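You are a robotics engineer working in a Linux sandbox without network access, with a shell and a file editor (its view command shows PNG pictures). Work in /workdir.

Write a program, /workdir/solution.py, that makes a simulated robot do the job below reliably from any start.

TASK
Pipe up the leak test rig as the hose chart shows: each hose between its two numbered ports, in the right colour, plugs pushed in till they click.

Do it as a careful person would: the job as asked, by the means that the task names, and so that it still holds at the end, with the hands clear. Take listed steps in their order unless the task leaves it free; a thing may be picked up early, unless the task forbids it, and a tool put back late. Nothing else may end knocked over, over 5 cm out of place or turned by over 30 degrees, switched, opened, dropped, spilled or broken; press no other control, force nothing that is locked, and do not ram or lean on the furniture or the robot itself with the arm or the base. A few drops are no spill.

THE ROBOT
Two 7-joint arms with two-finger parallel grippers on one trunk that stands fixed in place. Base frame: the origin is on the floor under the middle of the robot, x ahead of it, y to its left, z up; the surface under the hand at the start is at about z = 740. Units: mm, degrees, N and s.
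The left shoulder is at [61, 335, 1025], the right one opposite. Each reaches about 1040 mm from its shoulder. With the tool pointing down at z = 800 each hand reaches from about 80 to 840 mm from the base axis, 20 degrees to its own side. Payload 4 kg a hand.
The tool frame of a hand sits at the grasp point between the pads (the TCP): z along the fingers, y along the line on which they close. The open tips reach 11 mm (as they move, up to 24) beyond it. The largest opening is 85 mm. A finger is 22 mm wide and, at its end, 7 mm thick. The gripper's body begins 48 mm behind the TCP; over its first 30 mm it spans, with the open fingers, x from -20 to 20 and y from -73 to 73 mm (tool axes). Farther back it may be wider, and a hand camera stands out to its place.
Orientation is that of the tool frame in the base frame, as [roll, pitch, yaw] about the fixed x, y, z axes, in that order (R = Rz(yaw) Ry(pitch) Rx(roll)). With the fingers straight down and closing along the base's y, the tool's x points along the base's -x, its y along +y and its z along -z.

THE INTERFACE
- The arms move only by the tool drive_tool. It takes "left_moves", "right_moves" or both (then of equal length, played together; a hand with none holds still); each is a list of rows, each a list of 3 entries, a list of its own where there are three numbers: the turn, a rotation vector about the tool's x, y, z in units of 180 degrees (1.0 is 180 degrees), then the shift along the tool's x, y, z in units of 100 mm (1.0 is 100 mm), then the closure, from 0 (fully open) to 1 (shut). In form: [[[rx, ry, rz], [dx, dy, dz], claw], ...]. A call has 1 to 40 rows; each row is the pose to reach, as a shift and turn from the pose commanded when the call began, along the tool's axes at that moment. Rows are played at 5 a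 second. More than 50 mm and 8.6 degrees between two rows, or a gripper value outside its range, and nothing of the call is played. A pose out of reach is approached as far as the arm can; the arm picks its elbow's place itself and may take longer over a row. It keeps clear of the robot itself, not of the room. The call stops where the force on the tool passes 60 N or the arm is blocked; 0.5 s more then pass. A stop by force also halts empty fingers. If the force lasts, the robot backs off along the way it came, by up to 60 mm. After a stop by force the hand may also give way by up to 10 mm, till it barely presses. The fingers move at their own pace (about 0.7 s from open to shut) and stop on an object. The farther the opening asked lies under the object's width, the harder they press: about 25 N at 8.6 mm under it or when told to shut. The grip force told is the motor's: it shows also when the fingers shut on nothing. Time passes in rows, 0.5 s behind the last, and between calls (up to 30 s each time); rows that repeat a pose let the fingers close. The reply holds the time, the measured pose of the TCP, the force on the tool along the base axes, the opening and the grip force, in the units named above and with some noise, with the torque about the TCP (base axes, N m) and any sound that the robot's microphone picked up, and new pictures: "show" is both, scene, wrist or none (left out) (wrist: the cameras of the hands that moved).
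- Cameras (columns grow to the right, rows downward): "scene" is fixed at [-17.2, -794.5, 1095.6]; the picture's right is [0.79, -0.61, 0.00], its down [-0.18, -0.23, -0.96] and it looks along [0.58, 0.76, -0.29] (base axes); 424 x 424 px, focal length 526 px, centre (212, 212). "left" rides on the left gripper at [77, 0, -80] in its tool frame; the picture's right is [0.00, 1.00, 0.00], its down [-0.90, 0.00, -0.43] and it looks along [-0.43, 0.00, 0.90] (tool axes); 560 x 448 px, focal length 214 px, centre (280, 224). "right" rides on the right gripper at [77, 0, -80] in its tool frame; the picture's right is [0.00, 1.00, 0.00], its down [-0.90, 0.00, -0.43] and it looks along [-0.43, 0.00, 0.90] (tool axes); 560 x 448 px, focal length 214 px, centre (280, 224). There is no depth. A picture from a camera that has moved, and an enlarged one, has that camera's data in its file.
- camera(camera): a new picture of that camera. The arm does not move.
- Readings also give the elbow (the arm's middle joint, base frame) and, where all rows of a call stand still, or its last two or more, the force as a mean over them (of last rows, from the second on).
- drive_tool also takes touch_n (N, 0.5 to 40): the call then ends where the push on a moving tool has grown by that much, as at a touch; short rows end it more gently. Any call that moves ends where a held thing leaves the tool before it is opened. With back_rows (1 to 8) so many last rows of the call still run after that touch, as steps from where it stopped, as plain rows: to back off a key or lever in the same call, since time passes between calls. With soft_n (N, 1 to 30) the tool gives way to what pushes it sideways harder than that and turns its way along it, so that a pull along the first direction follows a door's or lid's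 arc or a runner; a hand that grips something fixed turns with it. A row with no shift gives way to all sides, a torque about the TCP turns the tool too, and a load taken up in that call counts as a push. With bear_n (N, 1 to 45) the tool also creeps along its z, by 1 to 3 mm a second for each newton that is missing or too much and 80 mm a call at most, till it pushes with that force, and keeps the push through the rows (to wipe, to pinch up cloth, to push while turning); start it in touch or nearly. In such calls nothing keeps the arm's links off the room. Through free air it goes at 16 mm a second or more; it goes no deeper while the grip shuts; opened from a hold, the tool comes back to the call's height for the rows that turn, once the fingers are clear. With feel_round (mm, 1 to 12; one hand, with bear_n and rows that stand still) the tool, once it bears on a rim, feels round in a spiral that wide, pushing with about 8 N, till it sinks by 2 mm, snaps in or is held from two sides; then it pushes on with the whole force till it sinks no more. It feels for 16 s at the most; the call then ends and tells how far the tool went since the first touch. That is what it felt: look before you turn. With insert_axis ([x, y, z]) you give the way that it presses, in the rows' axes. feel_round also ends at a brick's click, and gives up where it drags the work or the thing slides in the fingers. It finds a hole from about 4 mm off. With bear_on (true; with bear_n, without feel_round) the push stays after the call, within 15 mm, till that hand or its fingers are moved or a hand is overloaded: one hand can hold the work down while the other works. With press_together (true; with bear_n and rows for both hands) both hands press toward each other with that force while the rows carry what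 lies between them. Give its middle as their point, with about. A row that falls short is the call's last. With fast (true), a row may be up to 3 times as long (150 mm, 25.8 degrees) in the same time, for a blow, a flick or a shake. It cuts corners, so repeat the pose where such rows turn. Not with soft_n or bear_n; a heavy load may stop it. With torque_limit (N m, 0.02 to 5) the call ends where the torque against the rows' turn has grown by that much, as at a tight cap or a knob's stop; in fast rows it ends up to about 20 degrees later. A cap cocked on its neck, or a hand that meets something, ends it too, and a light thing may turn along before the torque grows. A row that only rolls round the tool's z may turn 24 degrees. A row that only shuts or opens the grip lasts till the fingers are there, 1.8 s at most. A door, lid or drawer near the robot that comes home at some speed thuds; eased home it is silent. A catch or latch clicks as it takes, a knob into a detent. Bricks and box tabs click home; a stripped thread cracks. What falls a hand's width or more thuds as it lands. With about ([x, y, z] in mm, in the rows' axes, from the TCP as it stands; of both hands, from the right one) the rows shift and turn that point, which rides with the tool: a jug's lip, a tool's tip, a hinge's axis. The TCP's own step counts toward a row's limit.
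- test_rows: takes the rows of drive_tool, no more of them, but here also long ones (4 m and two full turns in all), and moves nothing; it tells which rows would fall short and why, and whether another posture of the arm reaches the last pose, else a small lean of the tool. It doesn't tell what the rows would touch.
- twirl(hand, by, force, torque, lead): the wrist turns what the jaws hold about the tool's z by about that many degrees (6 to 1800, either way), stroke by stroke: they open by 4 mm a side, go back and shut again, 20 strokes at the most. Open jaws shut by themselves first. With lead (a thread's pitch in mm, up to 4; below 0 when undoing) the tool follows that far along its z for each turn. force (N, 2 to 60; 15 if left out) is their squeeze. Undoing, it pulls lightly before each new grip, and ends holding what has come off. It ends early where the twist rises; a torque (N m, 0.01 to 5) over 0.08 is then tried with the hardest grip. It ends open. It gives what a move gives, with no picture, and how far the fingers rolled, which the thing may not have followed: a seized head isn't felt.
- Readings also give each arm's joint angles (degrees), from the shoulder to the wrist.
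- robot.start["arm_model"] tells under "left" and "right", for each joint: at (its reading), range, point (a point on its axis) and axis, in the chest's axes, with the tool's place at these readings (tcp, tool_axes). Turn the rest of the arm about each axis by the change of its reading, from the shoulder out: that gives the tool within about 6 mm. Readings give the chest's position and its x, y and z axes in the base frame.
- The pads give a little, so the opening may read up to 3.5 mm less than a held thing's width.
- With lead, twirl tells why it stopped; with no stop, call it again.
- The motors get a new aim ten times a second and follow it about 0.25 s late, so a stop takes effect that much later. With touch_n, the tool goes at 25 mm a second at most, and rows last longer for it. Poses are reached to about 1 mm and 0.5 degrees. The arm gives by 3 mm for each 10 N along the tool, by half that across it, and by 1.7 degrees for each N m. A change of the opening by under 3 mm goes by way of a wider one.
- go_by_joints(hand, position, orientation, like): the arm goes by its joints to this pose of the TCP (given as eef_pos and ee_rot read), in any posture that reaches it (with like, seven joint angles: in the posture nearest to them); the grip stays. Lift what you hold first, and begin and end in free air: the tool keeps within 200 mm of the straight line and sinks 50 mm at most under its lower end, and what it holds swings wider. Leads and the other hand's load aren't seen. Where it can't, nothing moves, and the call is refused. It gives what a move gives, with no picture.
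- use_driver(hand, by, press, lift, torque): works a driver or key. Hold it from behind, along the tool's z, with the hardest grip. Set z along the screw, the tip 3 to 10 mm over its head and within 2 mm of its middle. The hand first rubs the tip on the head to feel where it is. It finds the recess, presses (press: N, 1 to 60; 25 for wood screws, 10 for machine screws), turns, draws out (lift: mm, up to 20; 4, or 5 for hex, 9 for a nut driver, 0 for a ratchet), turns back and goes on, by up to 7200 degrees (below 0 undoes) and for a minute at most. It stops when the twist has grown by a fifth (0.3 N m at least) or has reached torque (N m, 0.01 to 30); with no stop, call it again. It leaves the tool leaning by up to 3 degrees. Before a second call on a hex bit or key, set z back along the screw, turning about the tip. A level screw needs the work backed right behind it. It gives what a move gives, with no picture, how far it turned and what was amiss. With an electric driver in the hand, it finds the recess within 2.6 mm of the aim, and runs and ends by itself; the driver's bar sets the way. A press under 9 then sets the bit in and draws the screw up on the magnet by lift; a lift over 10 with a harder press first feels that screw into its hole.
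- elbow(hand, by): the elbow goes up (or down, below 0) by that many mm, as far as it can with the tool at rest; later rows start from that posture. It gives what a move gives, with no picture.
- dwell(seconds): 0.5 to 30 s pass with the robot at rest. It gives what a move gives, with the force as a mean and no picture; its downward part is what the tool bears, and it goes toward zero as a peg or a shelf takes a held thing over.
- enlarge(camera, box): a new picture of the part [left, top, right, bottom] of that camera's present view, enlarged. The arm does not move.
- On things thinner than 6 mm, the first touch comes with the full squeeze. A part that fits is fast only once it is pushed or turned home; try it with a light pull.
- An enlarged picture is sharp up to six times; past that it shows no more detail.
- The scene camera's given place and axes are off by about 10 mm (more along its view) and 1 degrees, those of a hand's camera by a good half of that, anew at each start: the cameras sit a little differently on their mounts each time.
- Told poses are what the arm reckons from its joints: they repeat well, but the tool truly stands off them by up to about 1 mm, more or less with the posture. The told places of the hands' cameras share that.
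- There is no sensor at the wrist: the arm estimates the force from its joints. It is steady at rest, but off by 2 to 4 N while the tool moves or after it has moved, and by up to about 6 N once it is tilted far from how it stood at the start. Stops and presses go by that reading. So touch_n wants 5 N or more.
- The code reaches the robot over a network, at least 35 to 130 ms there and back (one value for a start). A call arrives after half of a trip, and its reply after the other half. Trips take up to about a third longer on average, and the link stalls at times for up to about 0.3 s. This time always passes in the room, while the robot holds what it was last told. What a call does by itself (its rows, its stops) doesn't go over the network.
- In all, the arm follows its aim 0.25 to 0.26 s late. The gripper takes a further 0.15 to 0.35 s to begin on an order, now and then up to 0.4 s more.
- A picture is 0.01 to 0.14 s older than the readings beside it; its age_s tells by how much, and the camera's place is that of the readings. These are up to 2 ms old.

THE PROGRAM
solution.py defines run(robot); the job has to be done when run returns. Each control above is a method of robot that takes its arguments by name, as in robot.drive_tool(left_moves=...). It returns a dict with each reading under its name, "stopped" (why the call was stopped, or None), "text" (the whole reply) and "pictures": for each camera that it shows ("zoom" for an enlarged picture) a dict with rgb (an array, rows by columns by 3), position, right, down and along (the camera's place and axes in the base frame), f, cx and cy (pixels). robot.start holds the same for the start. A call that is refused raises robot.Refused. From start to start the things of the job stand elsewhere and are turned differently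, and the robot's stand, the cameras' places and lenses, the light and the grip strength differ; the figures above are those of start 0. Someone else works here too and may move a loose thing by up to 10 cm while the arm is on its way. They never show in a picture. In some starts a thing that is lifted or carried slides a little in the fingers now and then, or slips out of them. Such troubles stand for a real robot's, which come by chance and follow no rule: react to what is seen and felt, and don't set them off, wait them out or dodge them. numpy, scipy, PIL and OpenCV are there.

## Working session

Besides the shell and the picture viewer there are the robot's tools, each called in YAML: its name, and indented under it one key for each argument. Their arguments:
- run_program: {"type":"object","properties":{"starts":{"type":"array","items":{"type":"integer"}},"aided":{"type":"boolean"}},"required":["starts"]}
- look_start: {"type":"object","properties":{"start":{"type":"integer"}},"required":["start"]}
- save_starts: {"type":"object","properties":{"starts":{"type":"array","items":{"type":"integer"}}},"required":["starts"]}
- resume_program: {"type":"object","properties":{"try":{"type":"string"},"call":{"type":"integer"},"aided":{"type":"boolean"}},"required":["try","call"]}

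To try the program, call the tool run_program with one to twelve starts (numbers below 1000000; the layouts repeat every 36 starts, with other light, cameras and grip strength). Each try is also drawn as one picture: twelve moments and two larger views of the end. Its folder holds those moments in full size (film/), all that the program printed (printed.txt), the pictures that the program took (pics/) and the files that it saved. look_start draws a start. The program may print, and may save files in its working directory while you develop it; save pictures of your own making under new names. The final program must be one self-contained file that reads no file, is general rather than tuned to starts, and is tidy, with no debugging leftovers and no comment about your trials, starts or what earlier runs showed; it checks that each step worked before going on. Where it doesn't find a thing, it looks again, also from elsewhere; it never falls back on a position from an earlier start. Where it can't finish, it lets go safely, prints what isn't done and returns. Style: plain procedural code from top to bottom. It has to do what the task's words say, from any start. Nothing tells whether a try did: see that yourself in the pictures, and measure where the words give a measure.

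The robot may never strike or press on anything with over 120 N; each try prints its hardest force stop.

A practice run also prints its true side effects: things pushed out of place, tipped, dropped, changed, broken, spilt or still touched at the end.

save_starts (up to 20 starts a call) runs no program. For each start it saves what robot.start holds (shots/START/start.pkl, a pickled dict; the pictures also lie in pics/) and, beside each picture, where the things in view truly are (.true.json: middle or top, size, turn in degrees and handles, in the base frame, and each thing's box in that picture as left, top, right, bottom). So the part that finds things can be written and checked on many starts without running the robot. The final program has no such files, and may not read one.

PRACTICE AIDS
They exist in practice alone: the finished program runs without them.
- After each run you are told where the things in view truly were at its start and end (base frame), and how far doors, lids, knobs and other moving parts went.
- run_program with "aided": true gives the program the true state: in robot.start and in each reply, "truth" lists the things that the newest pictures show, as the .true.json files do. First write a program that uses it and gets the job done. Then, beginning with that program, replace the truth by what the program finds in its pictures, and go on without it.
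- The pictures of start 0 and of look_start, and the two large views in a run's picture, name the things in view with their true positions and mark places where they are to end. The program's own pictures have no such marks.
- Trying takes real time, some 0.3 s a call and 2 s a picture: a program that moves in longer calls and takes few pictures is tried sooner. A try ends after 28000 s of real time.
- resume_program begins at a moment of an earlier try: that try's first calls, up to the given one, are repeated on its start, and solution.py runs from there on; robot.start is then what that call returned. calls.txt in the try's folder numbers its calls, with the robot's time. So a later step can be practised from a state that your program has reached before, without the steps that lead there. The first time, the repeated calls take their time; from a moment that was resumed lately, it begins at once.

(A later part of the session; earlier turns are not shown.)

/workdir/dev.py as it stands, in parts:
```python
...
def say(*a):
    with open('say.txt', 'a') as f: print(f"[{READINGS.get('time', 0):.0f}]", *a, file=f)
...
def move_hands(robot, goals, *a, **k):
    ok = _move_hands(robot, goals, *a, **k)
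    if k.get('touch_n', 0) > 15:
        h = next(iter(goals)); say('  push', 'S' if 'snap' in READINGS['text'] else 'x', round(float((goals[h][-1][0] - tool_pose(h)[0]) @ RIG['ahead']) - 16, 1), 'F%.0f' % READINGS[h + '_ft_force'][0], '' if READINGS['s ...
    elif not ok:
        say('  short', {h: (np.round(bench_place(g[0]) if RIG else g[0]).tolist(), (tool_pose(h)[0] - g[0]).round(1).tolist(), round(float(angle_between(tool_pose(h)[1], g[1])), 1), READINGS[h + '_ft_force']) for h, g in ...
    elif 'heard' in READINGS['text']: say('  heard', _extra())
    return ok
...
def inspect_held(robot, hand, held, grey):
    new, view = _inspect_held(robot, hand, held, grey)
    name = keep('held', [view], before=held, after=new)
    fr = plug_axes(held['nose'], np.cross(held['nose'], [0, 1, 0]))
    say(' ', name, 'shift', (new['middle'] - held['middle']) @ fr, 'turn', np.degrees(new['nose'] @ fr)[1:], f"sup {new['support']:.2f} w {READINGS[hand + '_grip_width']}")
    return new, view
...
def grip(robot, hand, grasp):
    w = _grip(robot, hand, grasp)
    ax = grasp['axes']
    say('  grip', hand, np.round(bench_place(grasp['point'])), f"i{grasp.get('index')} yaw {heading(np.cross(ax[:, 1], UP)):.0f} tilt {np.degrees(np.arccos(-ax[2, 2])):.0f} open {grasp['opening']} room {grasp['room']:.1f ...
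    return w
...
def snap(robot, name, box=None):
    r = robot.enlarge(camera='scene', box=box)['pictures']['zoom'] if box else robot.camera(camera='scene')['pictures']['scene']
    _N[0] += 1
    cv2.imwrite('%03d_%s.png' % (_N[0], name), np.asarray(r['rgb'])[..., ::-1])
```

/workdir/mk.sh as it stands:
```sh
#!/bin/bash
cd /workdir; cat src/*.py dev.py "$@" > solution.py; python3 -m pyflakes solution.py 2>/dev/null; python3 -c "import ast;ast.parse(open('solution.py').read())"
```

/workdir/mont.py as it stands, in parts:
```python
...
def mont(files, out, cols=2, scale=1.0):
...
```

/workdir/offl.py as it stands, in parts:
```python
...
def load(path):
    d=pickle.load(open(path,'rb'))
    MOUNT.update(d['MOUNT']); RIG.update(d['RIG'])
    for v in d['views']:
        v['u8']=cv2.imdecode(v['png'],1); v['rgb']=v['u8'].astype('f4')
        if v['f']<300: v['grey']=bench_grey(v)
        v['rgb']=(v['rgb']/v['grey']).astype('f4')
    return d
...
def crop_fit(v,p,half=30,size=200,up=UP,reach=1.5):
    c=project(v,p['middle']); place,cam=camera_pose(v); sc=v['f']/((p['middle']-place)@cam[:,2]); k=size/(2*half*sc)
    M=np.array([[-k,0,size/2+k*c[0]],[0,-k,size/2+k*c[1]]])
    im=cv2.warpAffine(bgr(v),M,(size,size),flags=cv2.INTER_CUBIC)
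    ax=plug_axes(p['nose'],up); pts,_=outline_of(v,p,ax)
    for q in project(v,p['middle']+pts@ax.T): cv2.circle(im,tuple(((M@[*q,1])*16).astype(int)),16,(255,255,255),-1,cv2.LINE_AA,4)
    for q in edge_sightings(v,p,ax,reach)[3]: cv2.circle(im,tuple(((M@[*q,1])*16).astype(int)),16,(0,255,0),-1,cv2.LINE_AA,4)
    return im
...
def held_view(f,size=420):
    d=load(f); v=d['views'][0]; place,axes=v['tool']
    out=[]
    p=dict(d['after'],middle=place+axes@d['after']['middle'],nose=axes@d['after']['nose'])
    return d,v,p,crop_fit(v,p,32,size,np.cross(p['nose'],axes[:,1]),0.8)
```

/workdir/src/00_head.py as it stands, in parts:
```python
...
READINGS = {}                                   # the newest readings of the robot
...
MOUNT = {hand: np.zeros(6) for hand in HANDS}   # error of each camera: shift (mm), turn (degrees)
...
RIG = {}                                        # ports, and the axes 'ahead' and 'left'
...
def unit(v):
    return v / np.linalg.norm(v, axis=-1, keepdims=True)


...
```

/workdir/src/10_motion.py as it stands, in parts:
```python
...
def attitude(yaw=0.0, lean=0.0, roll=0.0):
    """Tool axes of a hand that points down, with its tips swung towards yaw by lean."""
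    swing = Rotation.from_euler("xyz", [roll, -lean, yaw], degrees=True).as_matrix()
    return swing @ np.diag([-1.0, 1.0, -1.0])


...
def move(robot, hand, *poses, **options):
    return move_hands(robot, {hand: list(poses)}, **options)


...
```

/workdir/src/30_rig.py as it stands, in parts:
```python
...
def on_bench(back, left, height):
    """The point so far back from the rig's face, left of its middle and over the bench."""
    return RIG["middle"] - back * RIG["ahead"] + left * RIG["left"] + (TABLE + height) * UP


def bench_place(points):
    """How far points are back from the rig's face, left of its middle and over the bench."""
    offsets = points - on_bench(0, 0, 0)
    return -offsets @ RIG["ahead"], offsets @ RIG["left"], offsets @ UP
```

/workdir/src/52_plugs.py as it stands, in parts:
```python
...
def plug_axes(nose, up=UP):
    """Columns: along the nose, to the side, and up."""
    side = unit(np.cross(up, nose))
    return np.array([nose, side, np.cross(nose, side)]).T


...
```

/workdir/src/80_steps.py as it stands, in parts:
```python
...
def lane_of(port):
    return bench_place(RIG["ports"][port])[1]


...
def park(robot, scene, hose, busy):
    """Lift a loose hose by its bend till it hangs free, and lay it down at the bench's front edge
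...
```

```bash
cd /workdir && cat > x1.py <<'EOF'

def run(robot):
    READINGS.update(robot.start)
    d = _pickle.load(open('/workdir/runs/012_start8/001_scene.pkl', 'rb'))
    MOUNT.update(d['MOUNT']); RIG.update(d['RIG']); sc = d['scene']
    hose = [h for h in sc['hoses'] if h['colour'] == 'blue' and bench_place(h['plugs'][0]['middle'])[1] > 240][0]
    global carry
    def carry(robot, plan):
        hand, grasp, poses = plan
        grip(robot, hand, grasp)
        for a, b in ((0, 2), (2, 5), (5, 6), (6, 7), (7, 8), (8, 9)):
            move(robot, hand, *poses[a:b], step=30)
            snap(robot, 'p%d' % b, [0, 80, 300, 380])
        return True
    park(robot, sc, hose, lane_of(0) + 40)
    snap(robot, 'end', [0, 80, 300, 380])
EOF
./mk.sh x1.py; cat runs/012_start8/calls.txt | head -3; cat mont.py
```

```text
1 2.8 s drive_tool
2 2.9 s camera
3 3.0 s camera
import sys, cv2, numpy as np
def mont(files, out, cols=2, scale=1.0):
    ims=[cv2.imread(f) if isinstance(f,str) else f for f in files]
    ims=[cv2.resize(i,None,fx=scale,fy=scale,interpolation=cv2.INTER_CUBIC if scale>1 else cv2.INTER_AREA) for i in ims]
    h=max(i.shape[0] for i in ims); w=max(i.shape[1] for i in ims)
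    rows=(len(ims)+cols-1)//cols
    M=np.zeros((rows*h,cols*w,3),np.uint8)
    for k,i in enumerate(ims):
        M[k//cols*h:k//cols*h+i.shape[0],k%cols*w:k%cols*w+i.shape[1]]=i
    cv2.imwrite(out,M)
if __name__=='__main__':
    mont(sys.argv[4:],sys.argv[1],int(sys.argv[2]),float(sys.argv[3]))
```

resume_program:
  try: "012_start8"
  call: 46

```text
start 8: the program ran to its end; ended at 63 s after 23 calls; force stops 0; side effects: none; picture: runs/013_start8/film.png
truly, at the start (base frame, mm): yellow hose middle [572.0, 372.0, 744.0]; yellow hose plug middle [669.0, 435.0, 748.0], turned -69.0 degrees; yellow hose plug middle [689.0, 374.0, 748.0], turned -76.0 degrees; yellow hose middle [509.0, 209.0, 744.0]; yellow hose plug middle [623.0, 218.0, 748.0], turned -97.0 degrees; yellow hose plug middle [617.0, 173.0, 748.0], turned -97.0 degrees; blue hose middle [528.0, 344.0, 746.0]; blue hose plug middle [639.0, 385.0, 748.0], turned -82.0 degrees; blue hose plug middle [640.0, 301.0, 748.0], turned -98.0 degrees; blue hose middle [535.0, 122.0, 744.0]; blue hose plug middle [648.0, 114.0, 748.0], turned -106.0 degrees; blue hose plug middle [635.0, 69.0, 748.0], turned -106.0 degrees; blue hose middle [487.0, -82.0, 746.0]; blue hose plug middle [572.0, -150.0, 749.0], turned -136.0 degrees; blue hose plug middle [587.0, -126.0, 748.0], turned -107.0 degrees; red hose middle [598.0, -22.0, 744.0]
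truly, at the end (base frame, mm): yellow hose middle [572.0, 372.0, 744.0]; yellow hose plug middle [669.0, 435.0, 748.0], turned -69.0 degrees; yellow hose plug middle [689.0, 374.0, 748.0], turned -76.0 degrees; yellow hose middle [509.0, 209.0, 744.0]; yellow hose plug middle [623.0, 218.0, 748.0], turned -97.0 degrees; yellow hose plug middle [617.0, 173.0, 748.0], turned -97.0 degrees; blue hose middle [398.0, 454.0, 743.0]; blue hose plug middle [509.0, 496.0, 748.0], turned -82.0 degrees; blue hose plug middle [510.0, 424.0, 748.0], turned -90.0 degrees; blue hose middle [535.0, 122.0, 744.0]; blue hose plug middle [648.0, 114.0, 748.0], turned -106.0 degrees; blue hose plug middle [635.0, 69.0, 748.0], turned -106.0 degrees; blue hose middle [487.0, -82.0, 746.0]; blue hose plug middle [572.0, -150.0, 749.0], turned -136.0 degrees; blue hose plug middle [587.0, -126.0, 748.0], turned -107.0 degrees; red hose middle [598.0, -22.0, 744.0]
```

```bash
cd /workdir && ls runs/013_start8 runs/013_start8/film && python3 mont.py v/m.png 4 0.75 runs/013_start8/0*_*.png
```

```text
runs/013_start8:
001_p2.png
002_p5.png
003_p6.png
004_p7.png
005_p8.png
006_p9.png
007_end.png
calls.txt
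film
film.png
pics
printed.txt
say.txt
solution.py

runs/013_start8/film:
00_0s.png
01_6s.png
02_12s.png
03_18s.png
04_25s.png
05_30s.png
06_36s.png
07_41s.png
08_48s.png
09_55s.png
10_60s.png
11_63s.png
```

View /workdir/v/m.png

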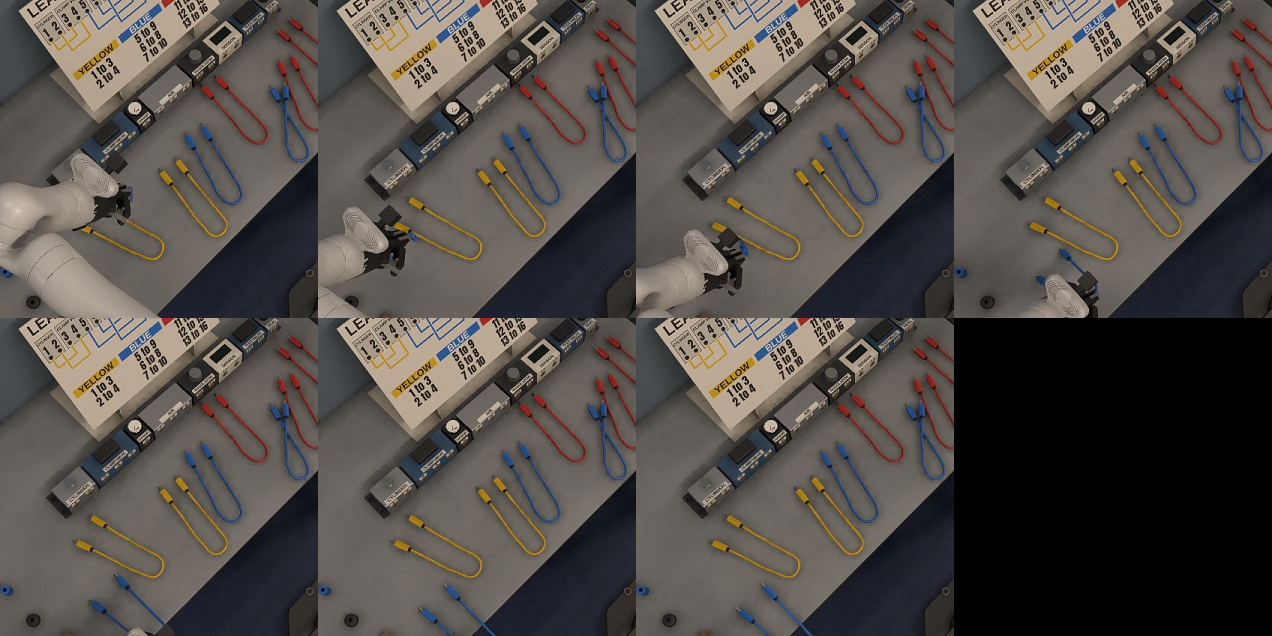

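```bash
cd /workdir && cat > x1.py <<'EOF'

def run(robot):
    READINGS.update(robot.start)
    for h in ('left',):
        cv2.imwrite('%s.png' % h, np.asarray(robot.camera(camera=h)['pictures'][h]['rgb'])[..., ::-1])
    snap(robot, 'end')
EOF
./mk.sh x1.py
```

```text
(no output)
```

resume_program:
  try: "012_start8"
  call: 55

```text
start 8: the program ran to its end; ended at 62 s after 2 calls; force stops 0; side effects: hose blue5 is still touched; picture: runs/014_start8/film.png
truly, at the start (base frame, mm): yellow hose middle [572.0, 372.0, 744.0]; yellow hose plug middle [669.0, 435.0, 748.0], turned -69.0 degrees; yellow hose plug middle [689.0, 374.0, 748.0], turned -76.0 degrees; yellow hose middle [509.0, 209.0, 744.0]; yellow hose plug middle [623.0, 218.0, 748.0], turned -97.0 degrees; yellow hose plug middle [617.0, 173.0, 748.0], turned -97.0 degrees; blue hose middle [528.0, 344.0, 746.0]; blue hose plug middle [639.0, 385.0, 748.0], turned -82.0 degrees; blue hose plug middle [640.0, 301.0, 748.0], turned -98.0 degrees; blue hose middle [535.0, 122.0, 744.0]; blue hose plug middle [648.0, 114.0, 748.0], turned -106.0 degrees; blue hose plug middle [635.0, 69.0, 748.0], turned -106.0 degrees; blue hose middle [487.0, -82.0, 746.0]; blue hose plug middle [572.0, -150.0, 749.0], turned -136.0 degrees; blue hose plug middle [587.0, -126.0, 748.0], turned -107.0 degrees; red hose middle [598.0, -22.0, 744.0]
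truly, at the end (base frame, mm): yellow hose middle [573.0, 371.0, 744.0]; yellow hose plug middle [670.0, 435.0, 748.0], turned -68.0 degrees; yellow hose plug middle [689.0, 374.0, 748.0], turned -76.0 degrees; yellow hose middle [509.0, 209.0, 744.0]; yellow hose plug middle [623.0, 218.0, 748.0], turned -97.0 degrees; yellow hose plug middle [617.0, 173.0, 748.0], turned -97.0 degrees; blue hose middle [383.0, 452.0, 721.0]; blue hose plug middle [417.0, 486.0, 597.0], turned -90.0 degrees; blue hose plug middle [508.0, 418.0, 748.0], turned -93.0 degrees; blue hose middle [535.0, 122.0, 744.0]; blue hose plug middle [648.0, 114.0, 748.0], turned -106.0 degrees; blue hose plug middle [635.0, 69.0, 748.0], turned -106.0 degrees; blue hose middle [487.0, -82.0, 746.0]; blue hose plug middle [572.0, -150.0, 749.0], turned -136.0 degrees; blue hose plug middle [587.0, -126.0, 748.0], turned -107.0 degrees; red hose middle [598.0, -22.0, 744.0]
```

```bash
cd /workdir && cat > x1.py <<'EOF'

def run(robot):
    READINGS.update(robot.start)
    d = _pickle.load(open('/workdir/runs/012_start8/001_scene.pkl', 'rb'))
    MOUNT.update(d['MOUNT']); RIG.update(d['RIG']); sc = d['scene']
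    hose = [h for h in sc['hoses'] if h['colour'] == 'blue' and bench_place(h['plugs'][0]['middle'])[1] > 240][0]
    global carry
    def carry(robot, plan):
        hand, grasp, poses = plan
        move(robot, 'right', (on_bench(230, -60, 150), attitude(90, 45)))
        grip(robot, hand, grasp)
        move(robot, hand, *poses[:4], step=30)
        for k in range(14):
            p = robot.camera(camera='right')
            cv2.imwrite('b%02d.png' % k, np.asarray(p['pictures']['right']['rgb'])[..., ::-1]); say(p.get('time'))
        for k in range(4, 9):
            move(robot, hand, poses[k], step=30)
            p = robot.camera(camera='right')
            cv2.imwrite('c%02d.png' % k, np.asarray(p['pictures']['right']['rgb'])[..., ::-1])
        return True
    park(robot, sc, hose, lane_of(0) + 40)
EOF
./mk.sh x1.py
```

```text
(no output)
```

resume_program:
  try: "012_start8"
  call: 46

```text
start 8: the program ran to its end; ended at 68 s after 36 calls; force stops 0; side effects: none; picture: runs/015_start8/film.png
truly, at the start (base frame, mm): yellow hose middle [572.0, 372.0, 744.0]; yellow hose plug middle [669.0, 435.0, 748.0], turned -69.0 degrees; yellow hose plug middle [689.0, 374.0, 748.0], turned -76.0 degrees; yellow hose middle [509.0, 209.0, 744.0]; yellow hose plug middle [623.0, 218.0, 748.0], turned -97.0 degrees; yellow hose plug middle [617.0, 173.0, 748.0], turned -97.0 degrees; blue hose middle [528.0, 344.0, 746.0]; blue hose plug middle [639.0, 385.0, 748.0], turned -82.0 degrees; blue hose plug middle [640.0, 301.0, 748.0], turned -98.0 degrees; blue hose middle [535.0, 122.0, 744.0]; blue hose plug middle [648.0, 114.0, 748.0], turned -106.0 degrees; blue hose plug middle [635.0, 69.0, 748.0], turned -106.0 degrees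; blue hose middle [487.0, -82.0, 746.0]; blue hose plug middle [572.0, -150.0, 749.0], turned -136.0 degrees; blue hose plug middle [587.0, -126.0, 748.0], turned -107.0 degrees; red hose middle [598.0, -22.0, 744.0]
truly, at the end (base frame, mm): yellow hose middle [572.0, 372.0, 744.0]; yellow hose plug middle [667.0, 436.0, 748.0], turned -70.0 degrees; yellow hose plug middle [689.0, 374.0, 748.0], turned -76.0 degrees; yellow hose middle [509.0, 209.0, 744.0]; yellow hose plug middle [623.0, 218.0, 748.0], turned -97.0 degrees; yellow hose plug middle [617.0, 173.0, 748.0], turned -97.0 degrees; blue hose middle [398.0, 452.0, 743.0]; blue hose plug middle [509.0, 492.0, 748.0], turned -83.0 degrees; blue hose plug middle [508.0, 416.0, 748.0], turned -94.0 degrees; blue hose middle [535.0, 122.0, 744.0]; blue hose plug middle [648.0, 114.0, 748.0], turned -106.0 degrees; blue hose plug middle [635.0, 69.0, 748.0], turned -106.0 degrees; blue hose middle [487.0, -82.0, 746.0]; red hose middle [598.0, -22.0, 744.0]; red hose plug middle [712.0, -9.0, 748.0], turned -94.0 degrees; red hose plug middle [705.0, -53.0, 748.0], turned -93.0 degrees
```

```bash
cd /workdir && cat runs/015_start8/say.txt | cut -c1-100 | tr '\n' ' '; python3 -c "
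import glob,cv2
from mont import mont
fs=sorted(glob.glob('runs/015_start8/[bc][0-9]*.png'))
mont([cv2.rotate(cv2.imread(f),cv2.ROTATE_180)[150:448,130:430] for f in fs],'v/m.png',7,0.65)"
```

```text
[40] PARK b(110,332,11 y7 p1 1.32/0.85) b(108,251,9 y-8 p1 1.35/0.75) [41]    noreach left yaw -87 left hand would fall short: row 3, 4, 5, 6, 7, 8, 9, 10, 11, 12, 13, 14 [53]   grip left [290. 291.   8.] i34 yaw 93 tilt 30 open 20 room 3.7 price 0.5 -> True 5.3 [57] None [57] None [57] None [57] None [57] None [57] None [57] None [57] None [57] None [57] None [57] None [57] None [57] None [57] None 
```

View /workdir/v/m.png

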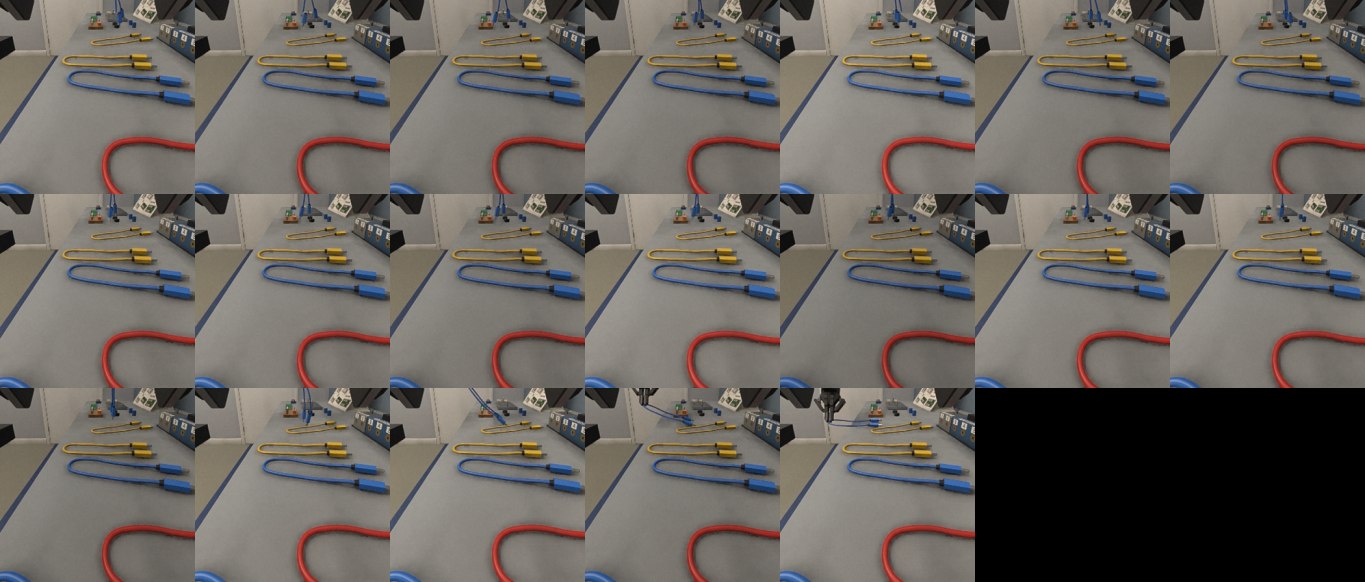

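```bash
cd /workdir && grep -A22 "PLUG_IN b(238,312" runs/012_start32/say.txt | cut -c1-220; grep -h "short" runs/012_start32/say.txt | grep -v noreach | cut -c1-600;  grep -h "CARRY\|short {" runs/012_start8/say.txt | cut -c1-500; python3 - <<'EOF'
from offl import *
ims=[held_view(f,330)[3] for f in sorted(glob.glob('runs/012_start32/0*_held.pkl'))[6:14]]
print(sorted(glob.glob('runs/012_start32/0*_held.pkl'))[6:14])
mont(ims,'v/m.png',4)
d=pickle.load(open('shots/0/start.pkl','rb'))
for h in ('left','right'): print([j['range'] for j in d['arm_model'][h]['joints']] if 'joints' in d['arm_model'][h] else d['arm_model'][h])
EOF
```

```text
[408] PLUG_IN b(238,312,10 y1 p1 1.50/0.83) -> 6
[408]    noreach left yaw 1 left hand would fall short: row 3, 4, 5 (row 3: joint 4 at its end (1 is at the shoulder); short by 23.0 mm and 0.0 degrees; another posture of the ar
[408]    noreach left yaw 1 left hand would fall short: row 2, 3, 4, 5, 6, 7 (row 2: joint 4 at its end (1 is at the shoulder); short by 42.0 mm and 5.0 degrees; another posture 
[427]   grip right [241. 312.  10.] iNone yaw 1 tilt 26 open 26 room 17.6 price 1.0 -> True 13.9
[435]   017_held shift [15.  -0.2 -6. ] turn [-0.1  3.3] sup 0.81 w 13.9
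[439]   push x 2.4 F-5 
[441]   018_held shift [-0.1  0.1  0. ] turn [0. 0.] sup 0.86 w 13.9
[445]   push x 2.4 F-5 
[446]   019_held shift [0.  0.2 0.1] turn [-0.  -0.1] sup 0.81 w 13.9
[451]   push x 2.7 F-4 
[452]   020_held shift [-0.2 -0.1  0. ] turn [-0.   0.1] sup 0.79 w 13.9
[456]   push x 2.8 F-4 
[458]   021_held shift [-0.5 -0.2  0.1] turn [ 0.  -0.1] sup 0.83 w 13.9
[462]   push x 3.1 F-6 
[464]   022_held shift [ 0.8  0.5 -0.4] turn [0.  0.1] sup 0.86 w 13.9
[468]   push x 2.2 F-5 
[486] 023_scene plugs 16 seated [1, 2, 3, 4, 5, 9] real 1114 cpu 68
[486]       b(86,110,11 y1 p-6 1.31/0.83) b(112,-10,9 y-30 p1 1.35/0.75) c13 m52
[486] PLUG_IN b(86,110,11 y1 p-6 1.31/0.83) -> 6
[498]   grip left [ 89. 110.  11.] iNone yaw 3 tilt 15 open 26 room 3.8 price 3.2 -> True 13.9
[505]   024_held shift [ 1.6 -0.1 -2. ] turn [1.8 1.5] sup 0.86 w 13.9
[509]   push S -0.9 F-2 
[524] 025_scene plugs 16 seated [1, 2, 3, 4, 5, 6, 9] real 1212 cpu 73
[251]   short {'left': ([260.0, 580.0, 240.0], [0.9, -241.3, -0.2], 0.6, [-0.1, 0.5, 1.0]), 'right': ([260.0, -170.0, 240.0], [0.3, -88.4, -0.3], 0.1, [-1.7, -0.6, 1.0])} ['left hand out of reach, approached as far as the arm can: row 4 (row 4: joint 3, 7 at its end (1 is at the shoulder); short by 13.0 mm and 1.0 degrees']
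[252]   short {'left': ([260.0, 580.0, 240.0], [1.2, -233.4, -0.3], 1.6, [0.3, 0.4, -0.1])} ['left hand out of reach, approached as far as the arm can: row 1 (row 1: joint 7 at its end (1 is at the shoulder); short by 32.0 mm and 1.0 degrees)']
[548]   short {'right': ([28.0, 21.0, 175.0], [4.7, -1.3, -2.2], 1.0, [-2.3, 0.0, 0.7])} []
[680]   short {'left': ([72.0, 22.0, 34.0], [0.4, 0.5, 1.7], 0.1, [-1.1, 1.4, 1.3])} ['stopped in row 1 (left hand): the held thing left the tool; the commanded pose is now the measured one']
[680]   CARRY FAILED 0.0 ['stopped in row 1 (left hand): the held thing left the tool; the commanded pose is now the measured one']
['runs/012_start32/017_held.pkl', 'runs/012_start32/018_held.pkl', 'runs/012_start32/019_held.pkl', 'runs/012_start32/020_held.pkl', 'runs/012_start32/021_held.pkl', 'runs/012_start32/022_held.pkl', 'runs/012_start32/024_held.pkl', 'runs/012_start32/026_held.pkl']
{'at': [10.09, 19.08, -26.78, 76.68, 8.56, 86.21, 143.8], 'range': [[-175.0, 175.0], [-126.0, 126.0], [-175.0, 175.0], [2.0, 145.0], [-175.0, 175.0], [-117.0, 117.0], [-175.0, 175.0]], 'point': [[60.0, 330.0, -128.4], [60.9, 335.3, 0.0], [129.8, 329.5, 198.8], [193.8, 312.4, 398.6], [358.0, 184.5, 385.7], [443.3, 122.0, 378.7], [443.3, 122.0, 211.3]], 'axis': [[0.0, 0.0, -1.0], [0.1752, 0.9845, 0.0], [0.3218, -0.0572, 0.9451], [0.5756, 0.8043, -0.1473], [0.8057, -0.5887, -0.0662], [0.59, 0.8074, 0.0012], [0.0007, 0.001, -1.0]], 'slides': [False, False, False, False, False, False, False], 'tcp': [443.4, 122.2, 69.2], 'tool_axes': [[-1.0, -0.0006, -0.0007], [-0.0006, 1.0, 0.001], [0.0007, 0.001, -1.0]]}
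{'at': [-29.55, 29.77, -67.19, 80.59, 27.27, 87.08, 143.88], 'range': [[-175.0, 175.0], [-126.0, 126.0], [-175.0, 175.0], [2.0, 145.0], [-175.0, 175.0], [-117.0, 117.0], [-175.0, 175.0]], 'point': [[60.0, -330.0, -128.4], [57.4, -334.7, 0.0], [145.1, -391.7, 182.6], [232.8, -438.6, 368.1], [397.9, -311.5, 361.1], [483.4, -249.2, 356.0], [483.7, -248.7, 188.5]], 'axis': [[0.0, 0.0, 1.0], [0.4932, 0.8699, 0.0], [-0.432, 0.2449, -0.868], [-0.5048, 0.7319, 0.4577], [-0.8079, -0.5873, 0.0479], [-0.588, 0.8089, 0.0], [-0.0024, -0.0017, 1.0]], 'slides': [False, False, False, False, False, False, False], 'tcp': [484.0, -248.5, 46.5], 'tool_axes': [[-1.0, 0.0018, -0.0024], [0.0018, 1.0, 0.0017], [0.0024, 0.0017, -1.0]]}
```

View /workdir/v/m.png

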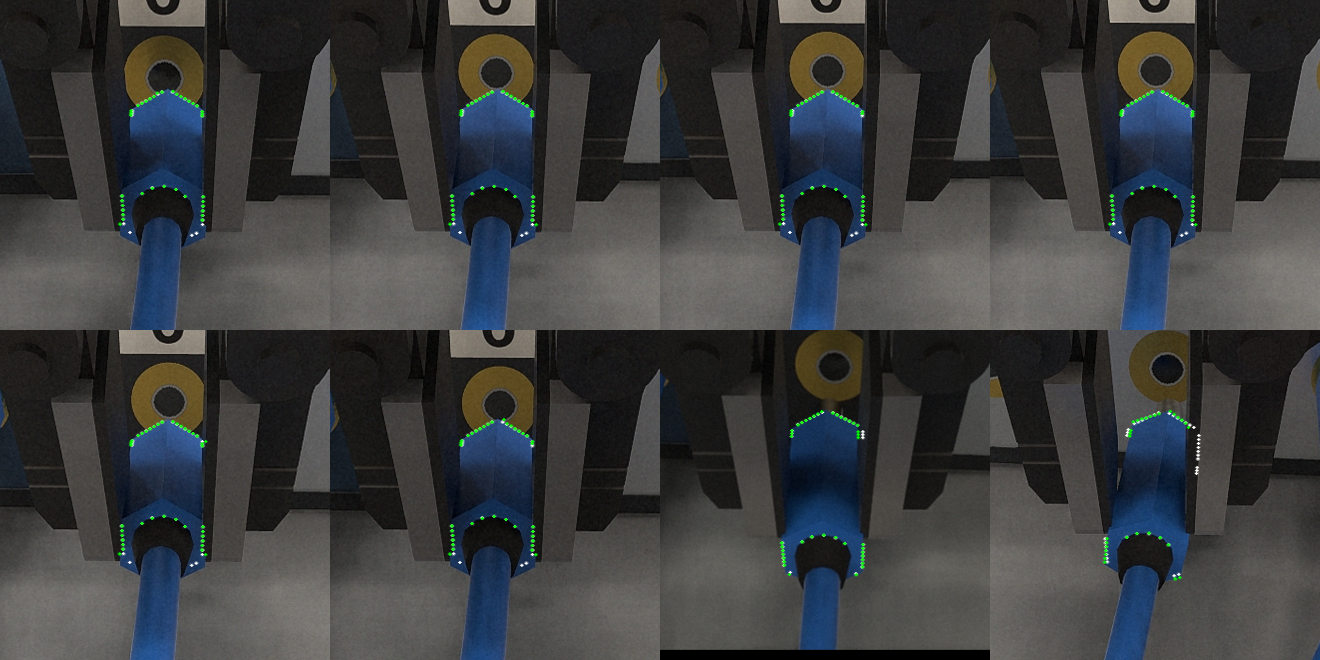

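```bash
cd /workdir && cat > t6.py <<'EOF'
from offl import *
import re
def firsts(run):
    out=[]
    for d in sorted(glob.glob(f'runs/{run}_start*')):
        L=open(d+'/say.txt').read().split('\n'); g=None
        for i,l in enumerate(L):
            if ' grip ' in l: g=l
            m=re.search(r'(\d+_held)',l)
            if m and g:
                push=next((x for x in L[i:i+4] if 'push' in x),'')
                out.append((f'{d}/{m[1]}.pkl',int(re.search(r'tilt (\d+)',g)[1]),float(l.split()[-1]),push[push.find('push')+5:][:6])); g=None
    return out
def refit(d,w):
    v=d['views'][0]; hand=v['hand']; place,axes=v['tool']
    globals()['tool_pose']=lambda h:(place,axes)
    import offl
    offl.tool_pose=lambda h:(place,axes); offl.look_closely=lambda *a: v; READINGS[hand+'_grip_width']=w
    return offl.inspect_held(None,hand,d['before'],None)[0]
if __name__=='__main__':
  for f,tilt,w,push in firsts(sys.argv[1]):
    d=load(f); b=d['before']; fr=plug_axes(b['nose'],np.cross(b['nose'],[0,1,0]))
    n=refit(d,w)
    print(f[9:-9],'t',tilt,w,push,((d['after']['middle']-b['middle'])@fr).round(1)[[0,2]],((n['middle']-b['middle'])@fr).round(1)[[0,2]],'p%.0f'%np.degrees(n['nose']@fr[:,2]),'%.2f'%n['support'],'x%.1f z%.1f'%(b['middle'][0],b['middle'][2]))
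EOF
python3 t6.py 012
```

```text
start14/004 t 13 14.0 S -0.4 [-0.5 -0.5] [-0.5 -0.5] p8 0.85 x-2.9 z21.1
start14/007 t 16 14.0 S 1.4  [-1.2 -0.5] [-1.2 -0.5] p1 0.88 x-2.9 z21.1
start19/004 t 16 14.0 S 0.1  [ 0.7 -0.5] [ 0.7 -0.5] p2 0.83 x-2.9 z21.1
start19/006 t 16 14.3 S 1.5  [-1.1 -1.1] [-1.1 -1.1] p1 0.88 x-2.9 z21.1
start19/010 t 17 14.0 S 0.5  [-0.4 -0.3] [-0.4 -0.3] p1 0.86 x-2.9 z21.1
start19/012 t 16 14.3 S 1.9  [-1.1 -0. ] [-1.1 -0. ] p1 0.83 x-2.9 z21.1
start19/015 t 16 14.0 S 0.5  [ 0.3 -0.8] [ 0.3 -0.8] p2 0.83 x-2.9 z21.1
start19/017 t 15 14.0 S -0.4 [ 0.8 -0.9] [ 0.8 -0.9] p3 0.83 x-2.9 z21.1
start19/019 t 17 14.0 S 1.3  [-0.3 -0.7] [-0.3 -0.7] p1 0.81 x-2.9 z21.1
start19/022 t 11 14.0 S 1.3  [-1.3 -1.2] [-1.3 -1.2] p3 0.85 x-2.9 z21.1
start19/024 t 18 14.0 S 0.6  [ 0.3 -0.3] [ 0.3 -0.3] p-0 0.85 x-2.9 z21.1
start19/026 t 15 14.3 S -0.1 [ 1.8 -1.6] [ 1.8 -1.6] p2 0.86 x-2.9 z21.1
start19/028 t 16 14.0 S -0.2 [ 0.8 -0.1] [ 0.8 -0.1] p2 0.80 x-2.9 z21.1
start19/030 t 15 14.3 S 1.0  [ 0.3 -1.2] [ 0.3 -1.2] p2 0.71 x-2.9 z21.1
start19/032 t 15 14.0 S 0.6  [1.3 1.2] [1.3 1.2] p3 0.88 x-2.9 z21.1
start19/034 t 17 14.3 S 0.0  [ 1.  -1.5] [ 1.  -1.5] p1 0.86 x1.0 z20.0
start19/036 t 15 14.0 S 0.0  [ 0.9 -0.7] [ 0.9 -0.7] p2 0.81 x-2.9 z21.1
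start19/038 t 18 14.7 S 0.2  [ 0.4 -0.6] [ 0.4 -0.6] p-1 0.73 x-2.9 z23.6
start32/004 t 16 13.9 S 0.4  [-1.2  2.1] [-1.2  2.1] p5 0.74 x-2.9 z26.1
start32/006 t 19 14.5 S -0.2 [ 1.8 -3. ] [ 1.8 -3. ] p-2 0.73 x-2.9 z21.1
start32/008 t 16 13.9 S -0.5 [ 0.  -1.9] [ 0.  -1.9] p2 0.85 x-2.9 z21.1
start32/010 t 16 14.5 S -1.9 [ 1.7 -1.5] [ 1.7 -1.5] p1 0.88 x-2.9 z21.1
start32/013 t 17 13.9 S -0.1 [ 1.6 -0.8] [ 1.6 -0.8] p0 0.85 x-2.9 z21.1
start32/015 t 16 14.5 S -1.0 [ 1.2 -2. ] [ 1.2 -2. ] p1 0.86 x-2.9 z21.1
start32/017 t 26 13.9 x 2.4  [15. -6.] [15. -6.] p3 0.81 x-2.7 z21.6
start32/024 t 15 13.9 S -0.9 [ 1.6 -2. ] [ 1.6 -2. ] p2 0.86 x-2.9 z26.1
start32/026 t 20 14.5 S -11. [ 1.7 -2. ] [ 1.7 -2. ] p2 0.80 x-2.9 z26.1
start32/028 t 15 13.9 S -1.3 [2.  0.2] [2.  0.2] p3 0.83 x-2.9 z21.1
start32/030 t 16 14.5 S -0.7 [ 2.  -2.3] [ 2.  -2.3] p2 0.86 x-2.9 z21.1
start32/032 t 16 13.9 S -0.6 [ 1.8 -0.2] [ 1.8 -0.2] p2 0.93 x-2.9 z21.1
start32/034 t 13 14.5 S -0.7 [ 1.6 -1.3] [ 1.6 -1.3] p4 0.83 x-2.9 z21.1
start32/036 t 17 13.9 S -0.7 [ 2.1 -1.2] [ 2.1 -1.2] p-0 0.93 x-2.9 z21.1
start32/038 t 17 14.5 S -0.3 [ 1.4 -2.1] [ 1.4 -2.1] p0 0.93 x-2.9 z21.1
start32/040 t 15 13.9 S -0.7 [ 2.9 -0.4] [ 2.9 -0.4] p2 0.88 x-2.9 z21.1
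start32/042 t 15 14.5 S -0.6 [ 0.3 -1.6] [ 0.3 -1.6] p2 0.83 x-2.9 z21.1
start8/003 t 17 13.9 S 1.4  [-0.  -1.1] [-0.  -1.1] p-0 0.88 x-2.9 z21.1
start8/007 t 19 14.5 S 2.0  [-0.3 -0.8] [-0.3 -0.8] p-2 0.73 x-2.9 z21.1
start8/011 t 15 13.9 S 1.0  [-1.2  0.9] [-1.2  0.9] p3 0.85 x-2.9 z21.1
start8/015 t 17 14.5 S 1.7  [-2.2  0.6] [-2.2  0.6] p0 0.68 x-2.9 z21.1
start8/020 t 16 13.9 S 0.6  [0.8 0.6] [0.8 0.6] p2 0.90 x-2.9 z21.1
start8/024 t 16 14.5 S -0.2 [ 1.  -0.8] [ 1.  -0.8] p2 0.86 x-2.9 z21.1
start8/029 t 16 13.9 S 0.4  [0.8 0.2] [0.8 0.2] p1 0.88 x-2.9 z21.1
start8/035 t 17 13.9 S 0.1  [ 0.4 -0.5] [ 0.4 -0.5] p0 0.93 x-2.9 z21.1
```

```bash
cd /workdir && python3 - <<'EOF'
from offl import *
ims=[]
for f in ('runs/012_start32/017_held.pkl','runs/012_start32/028_held.pkl'):
    d=load(f); v=d['views'][0]; place,axes=v['tool']
    b=d['before']; p=dict(b,middle=place+axes@(b['middle']*[1,0,1]),nose=axes@unit(b['nose']*[1,0,1]),roll=0)
    ims.append(crop_fit(v,p,24,640,np.cross(p['nose'],axes[:,1]),2.5))
    print(d['MOUNT'])
mont(ims,'v/m.png',2)
EOF
```

```text
{'left': array([-1.78,  2.52,  0.5 ,  0.22,  0.07, -0.23]), 'right': array([-4.37, -2.92, -4.11,  0.17,  0.17, -0.56])}
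{'left': array([-1.78,  2.52,  0.5 ,  0.22,  0.07, -0.23]), 'right': array([-4.37, -2.92, -4.11,  0.17,  0.17, -0.56])}
```

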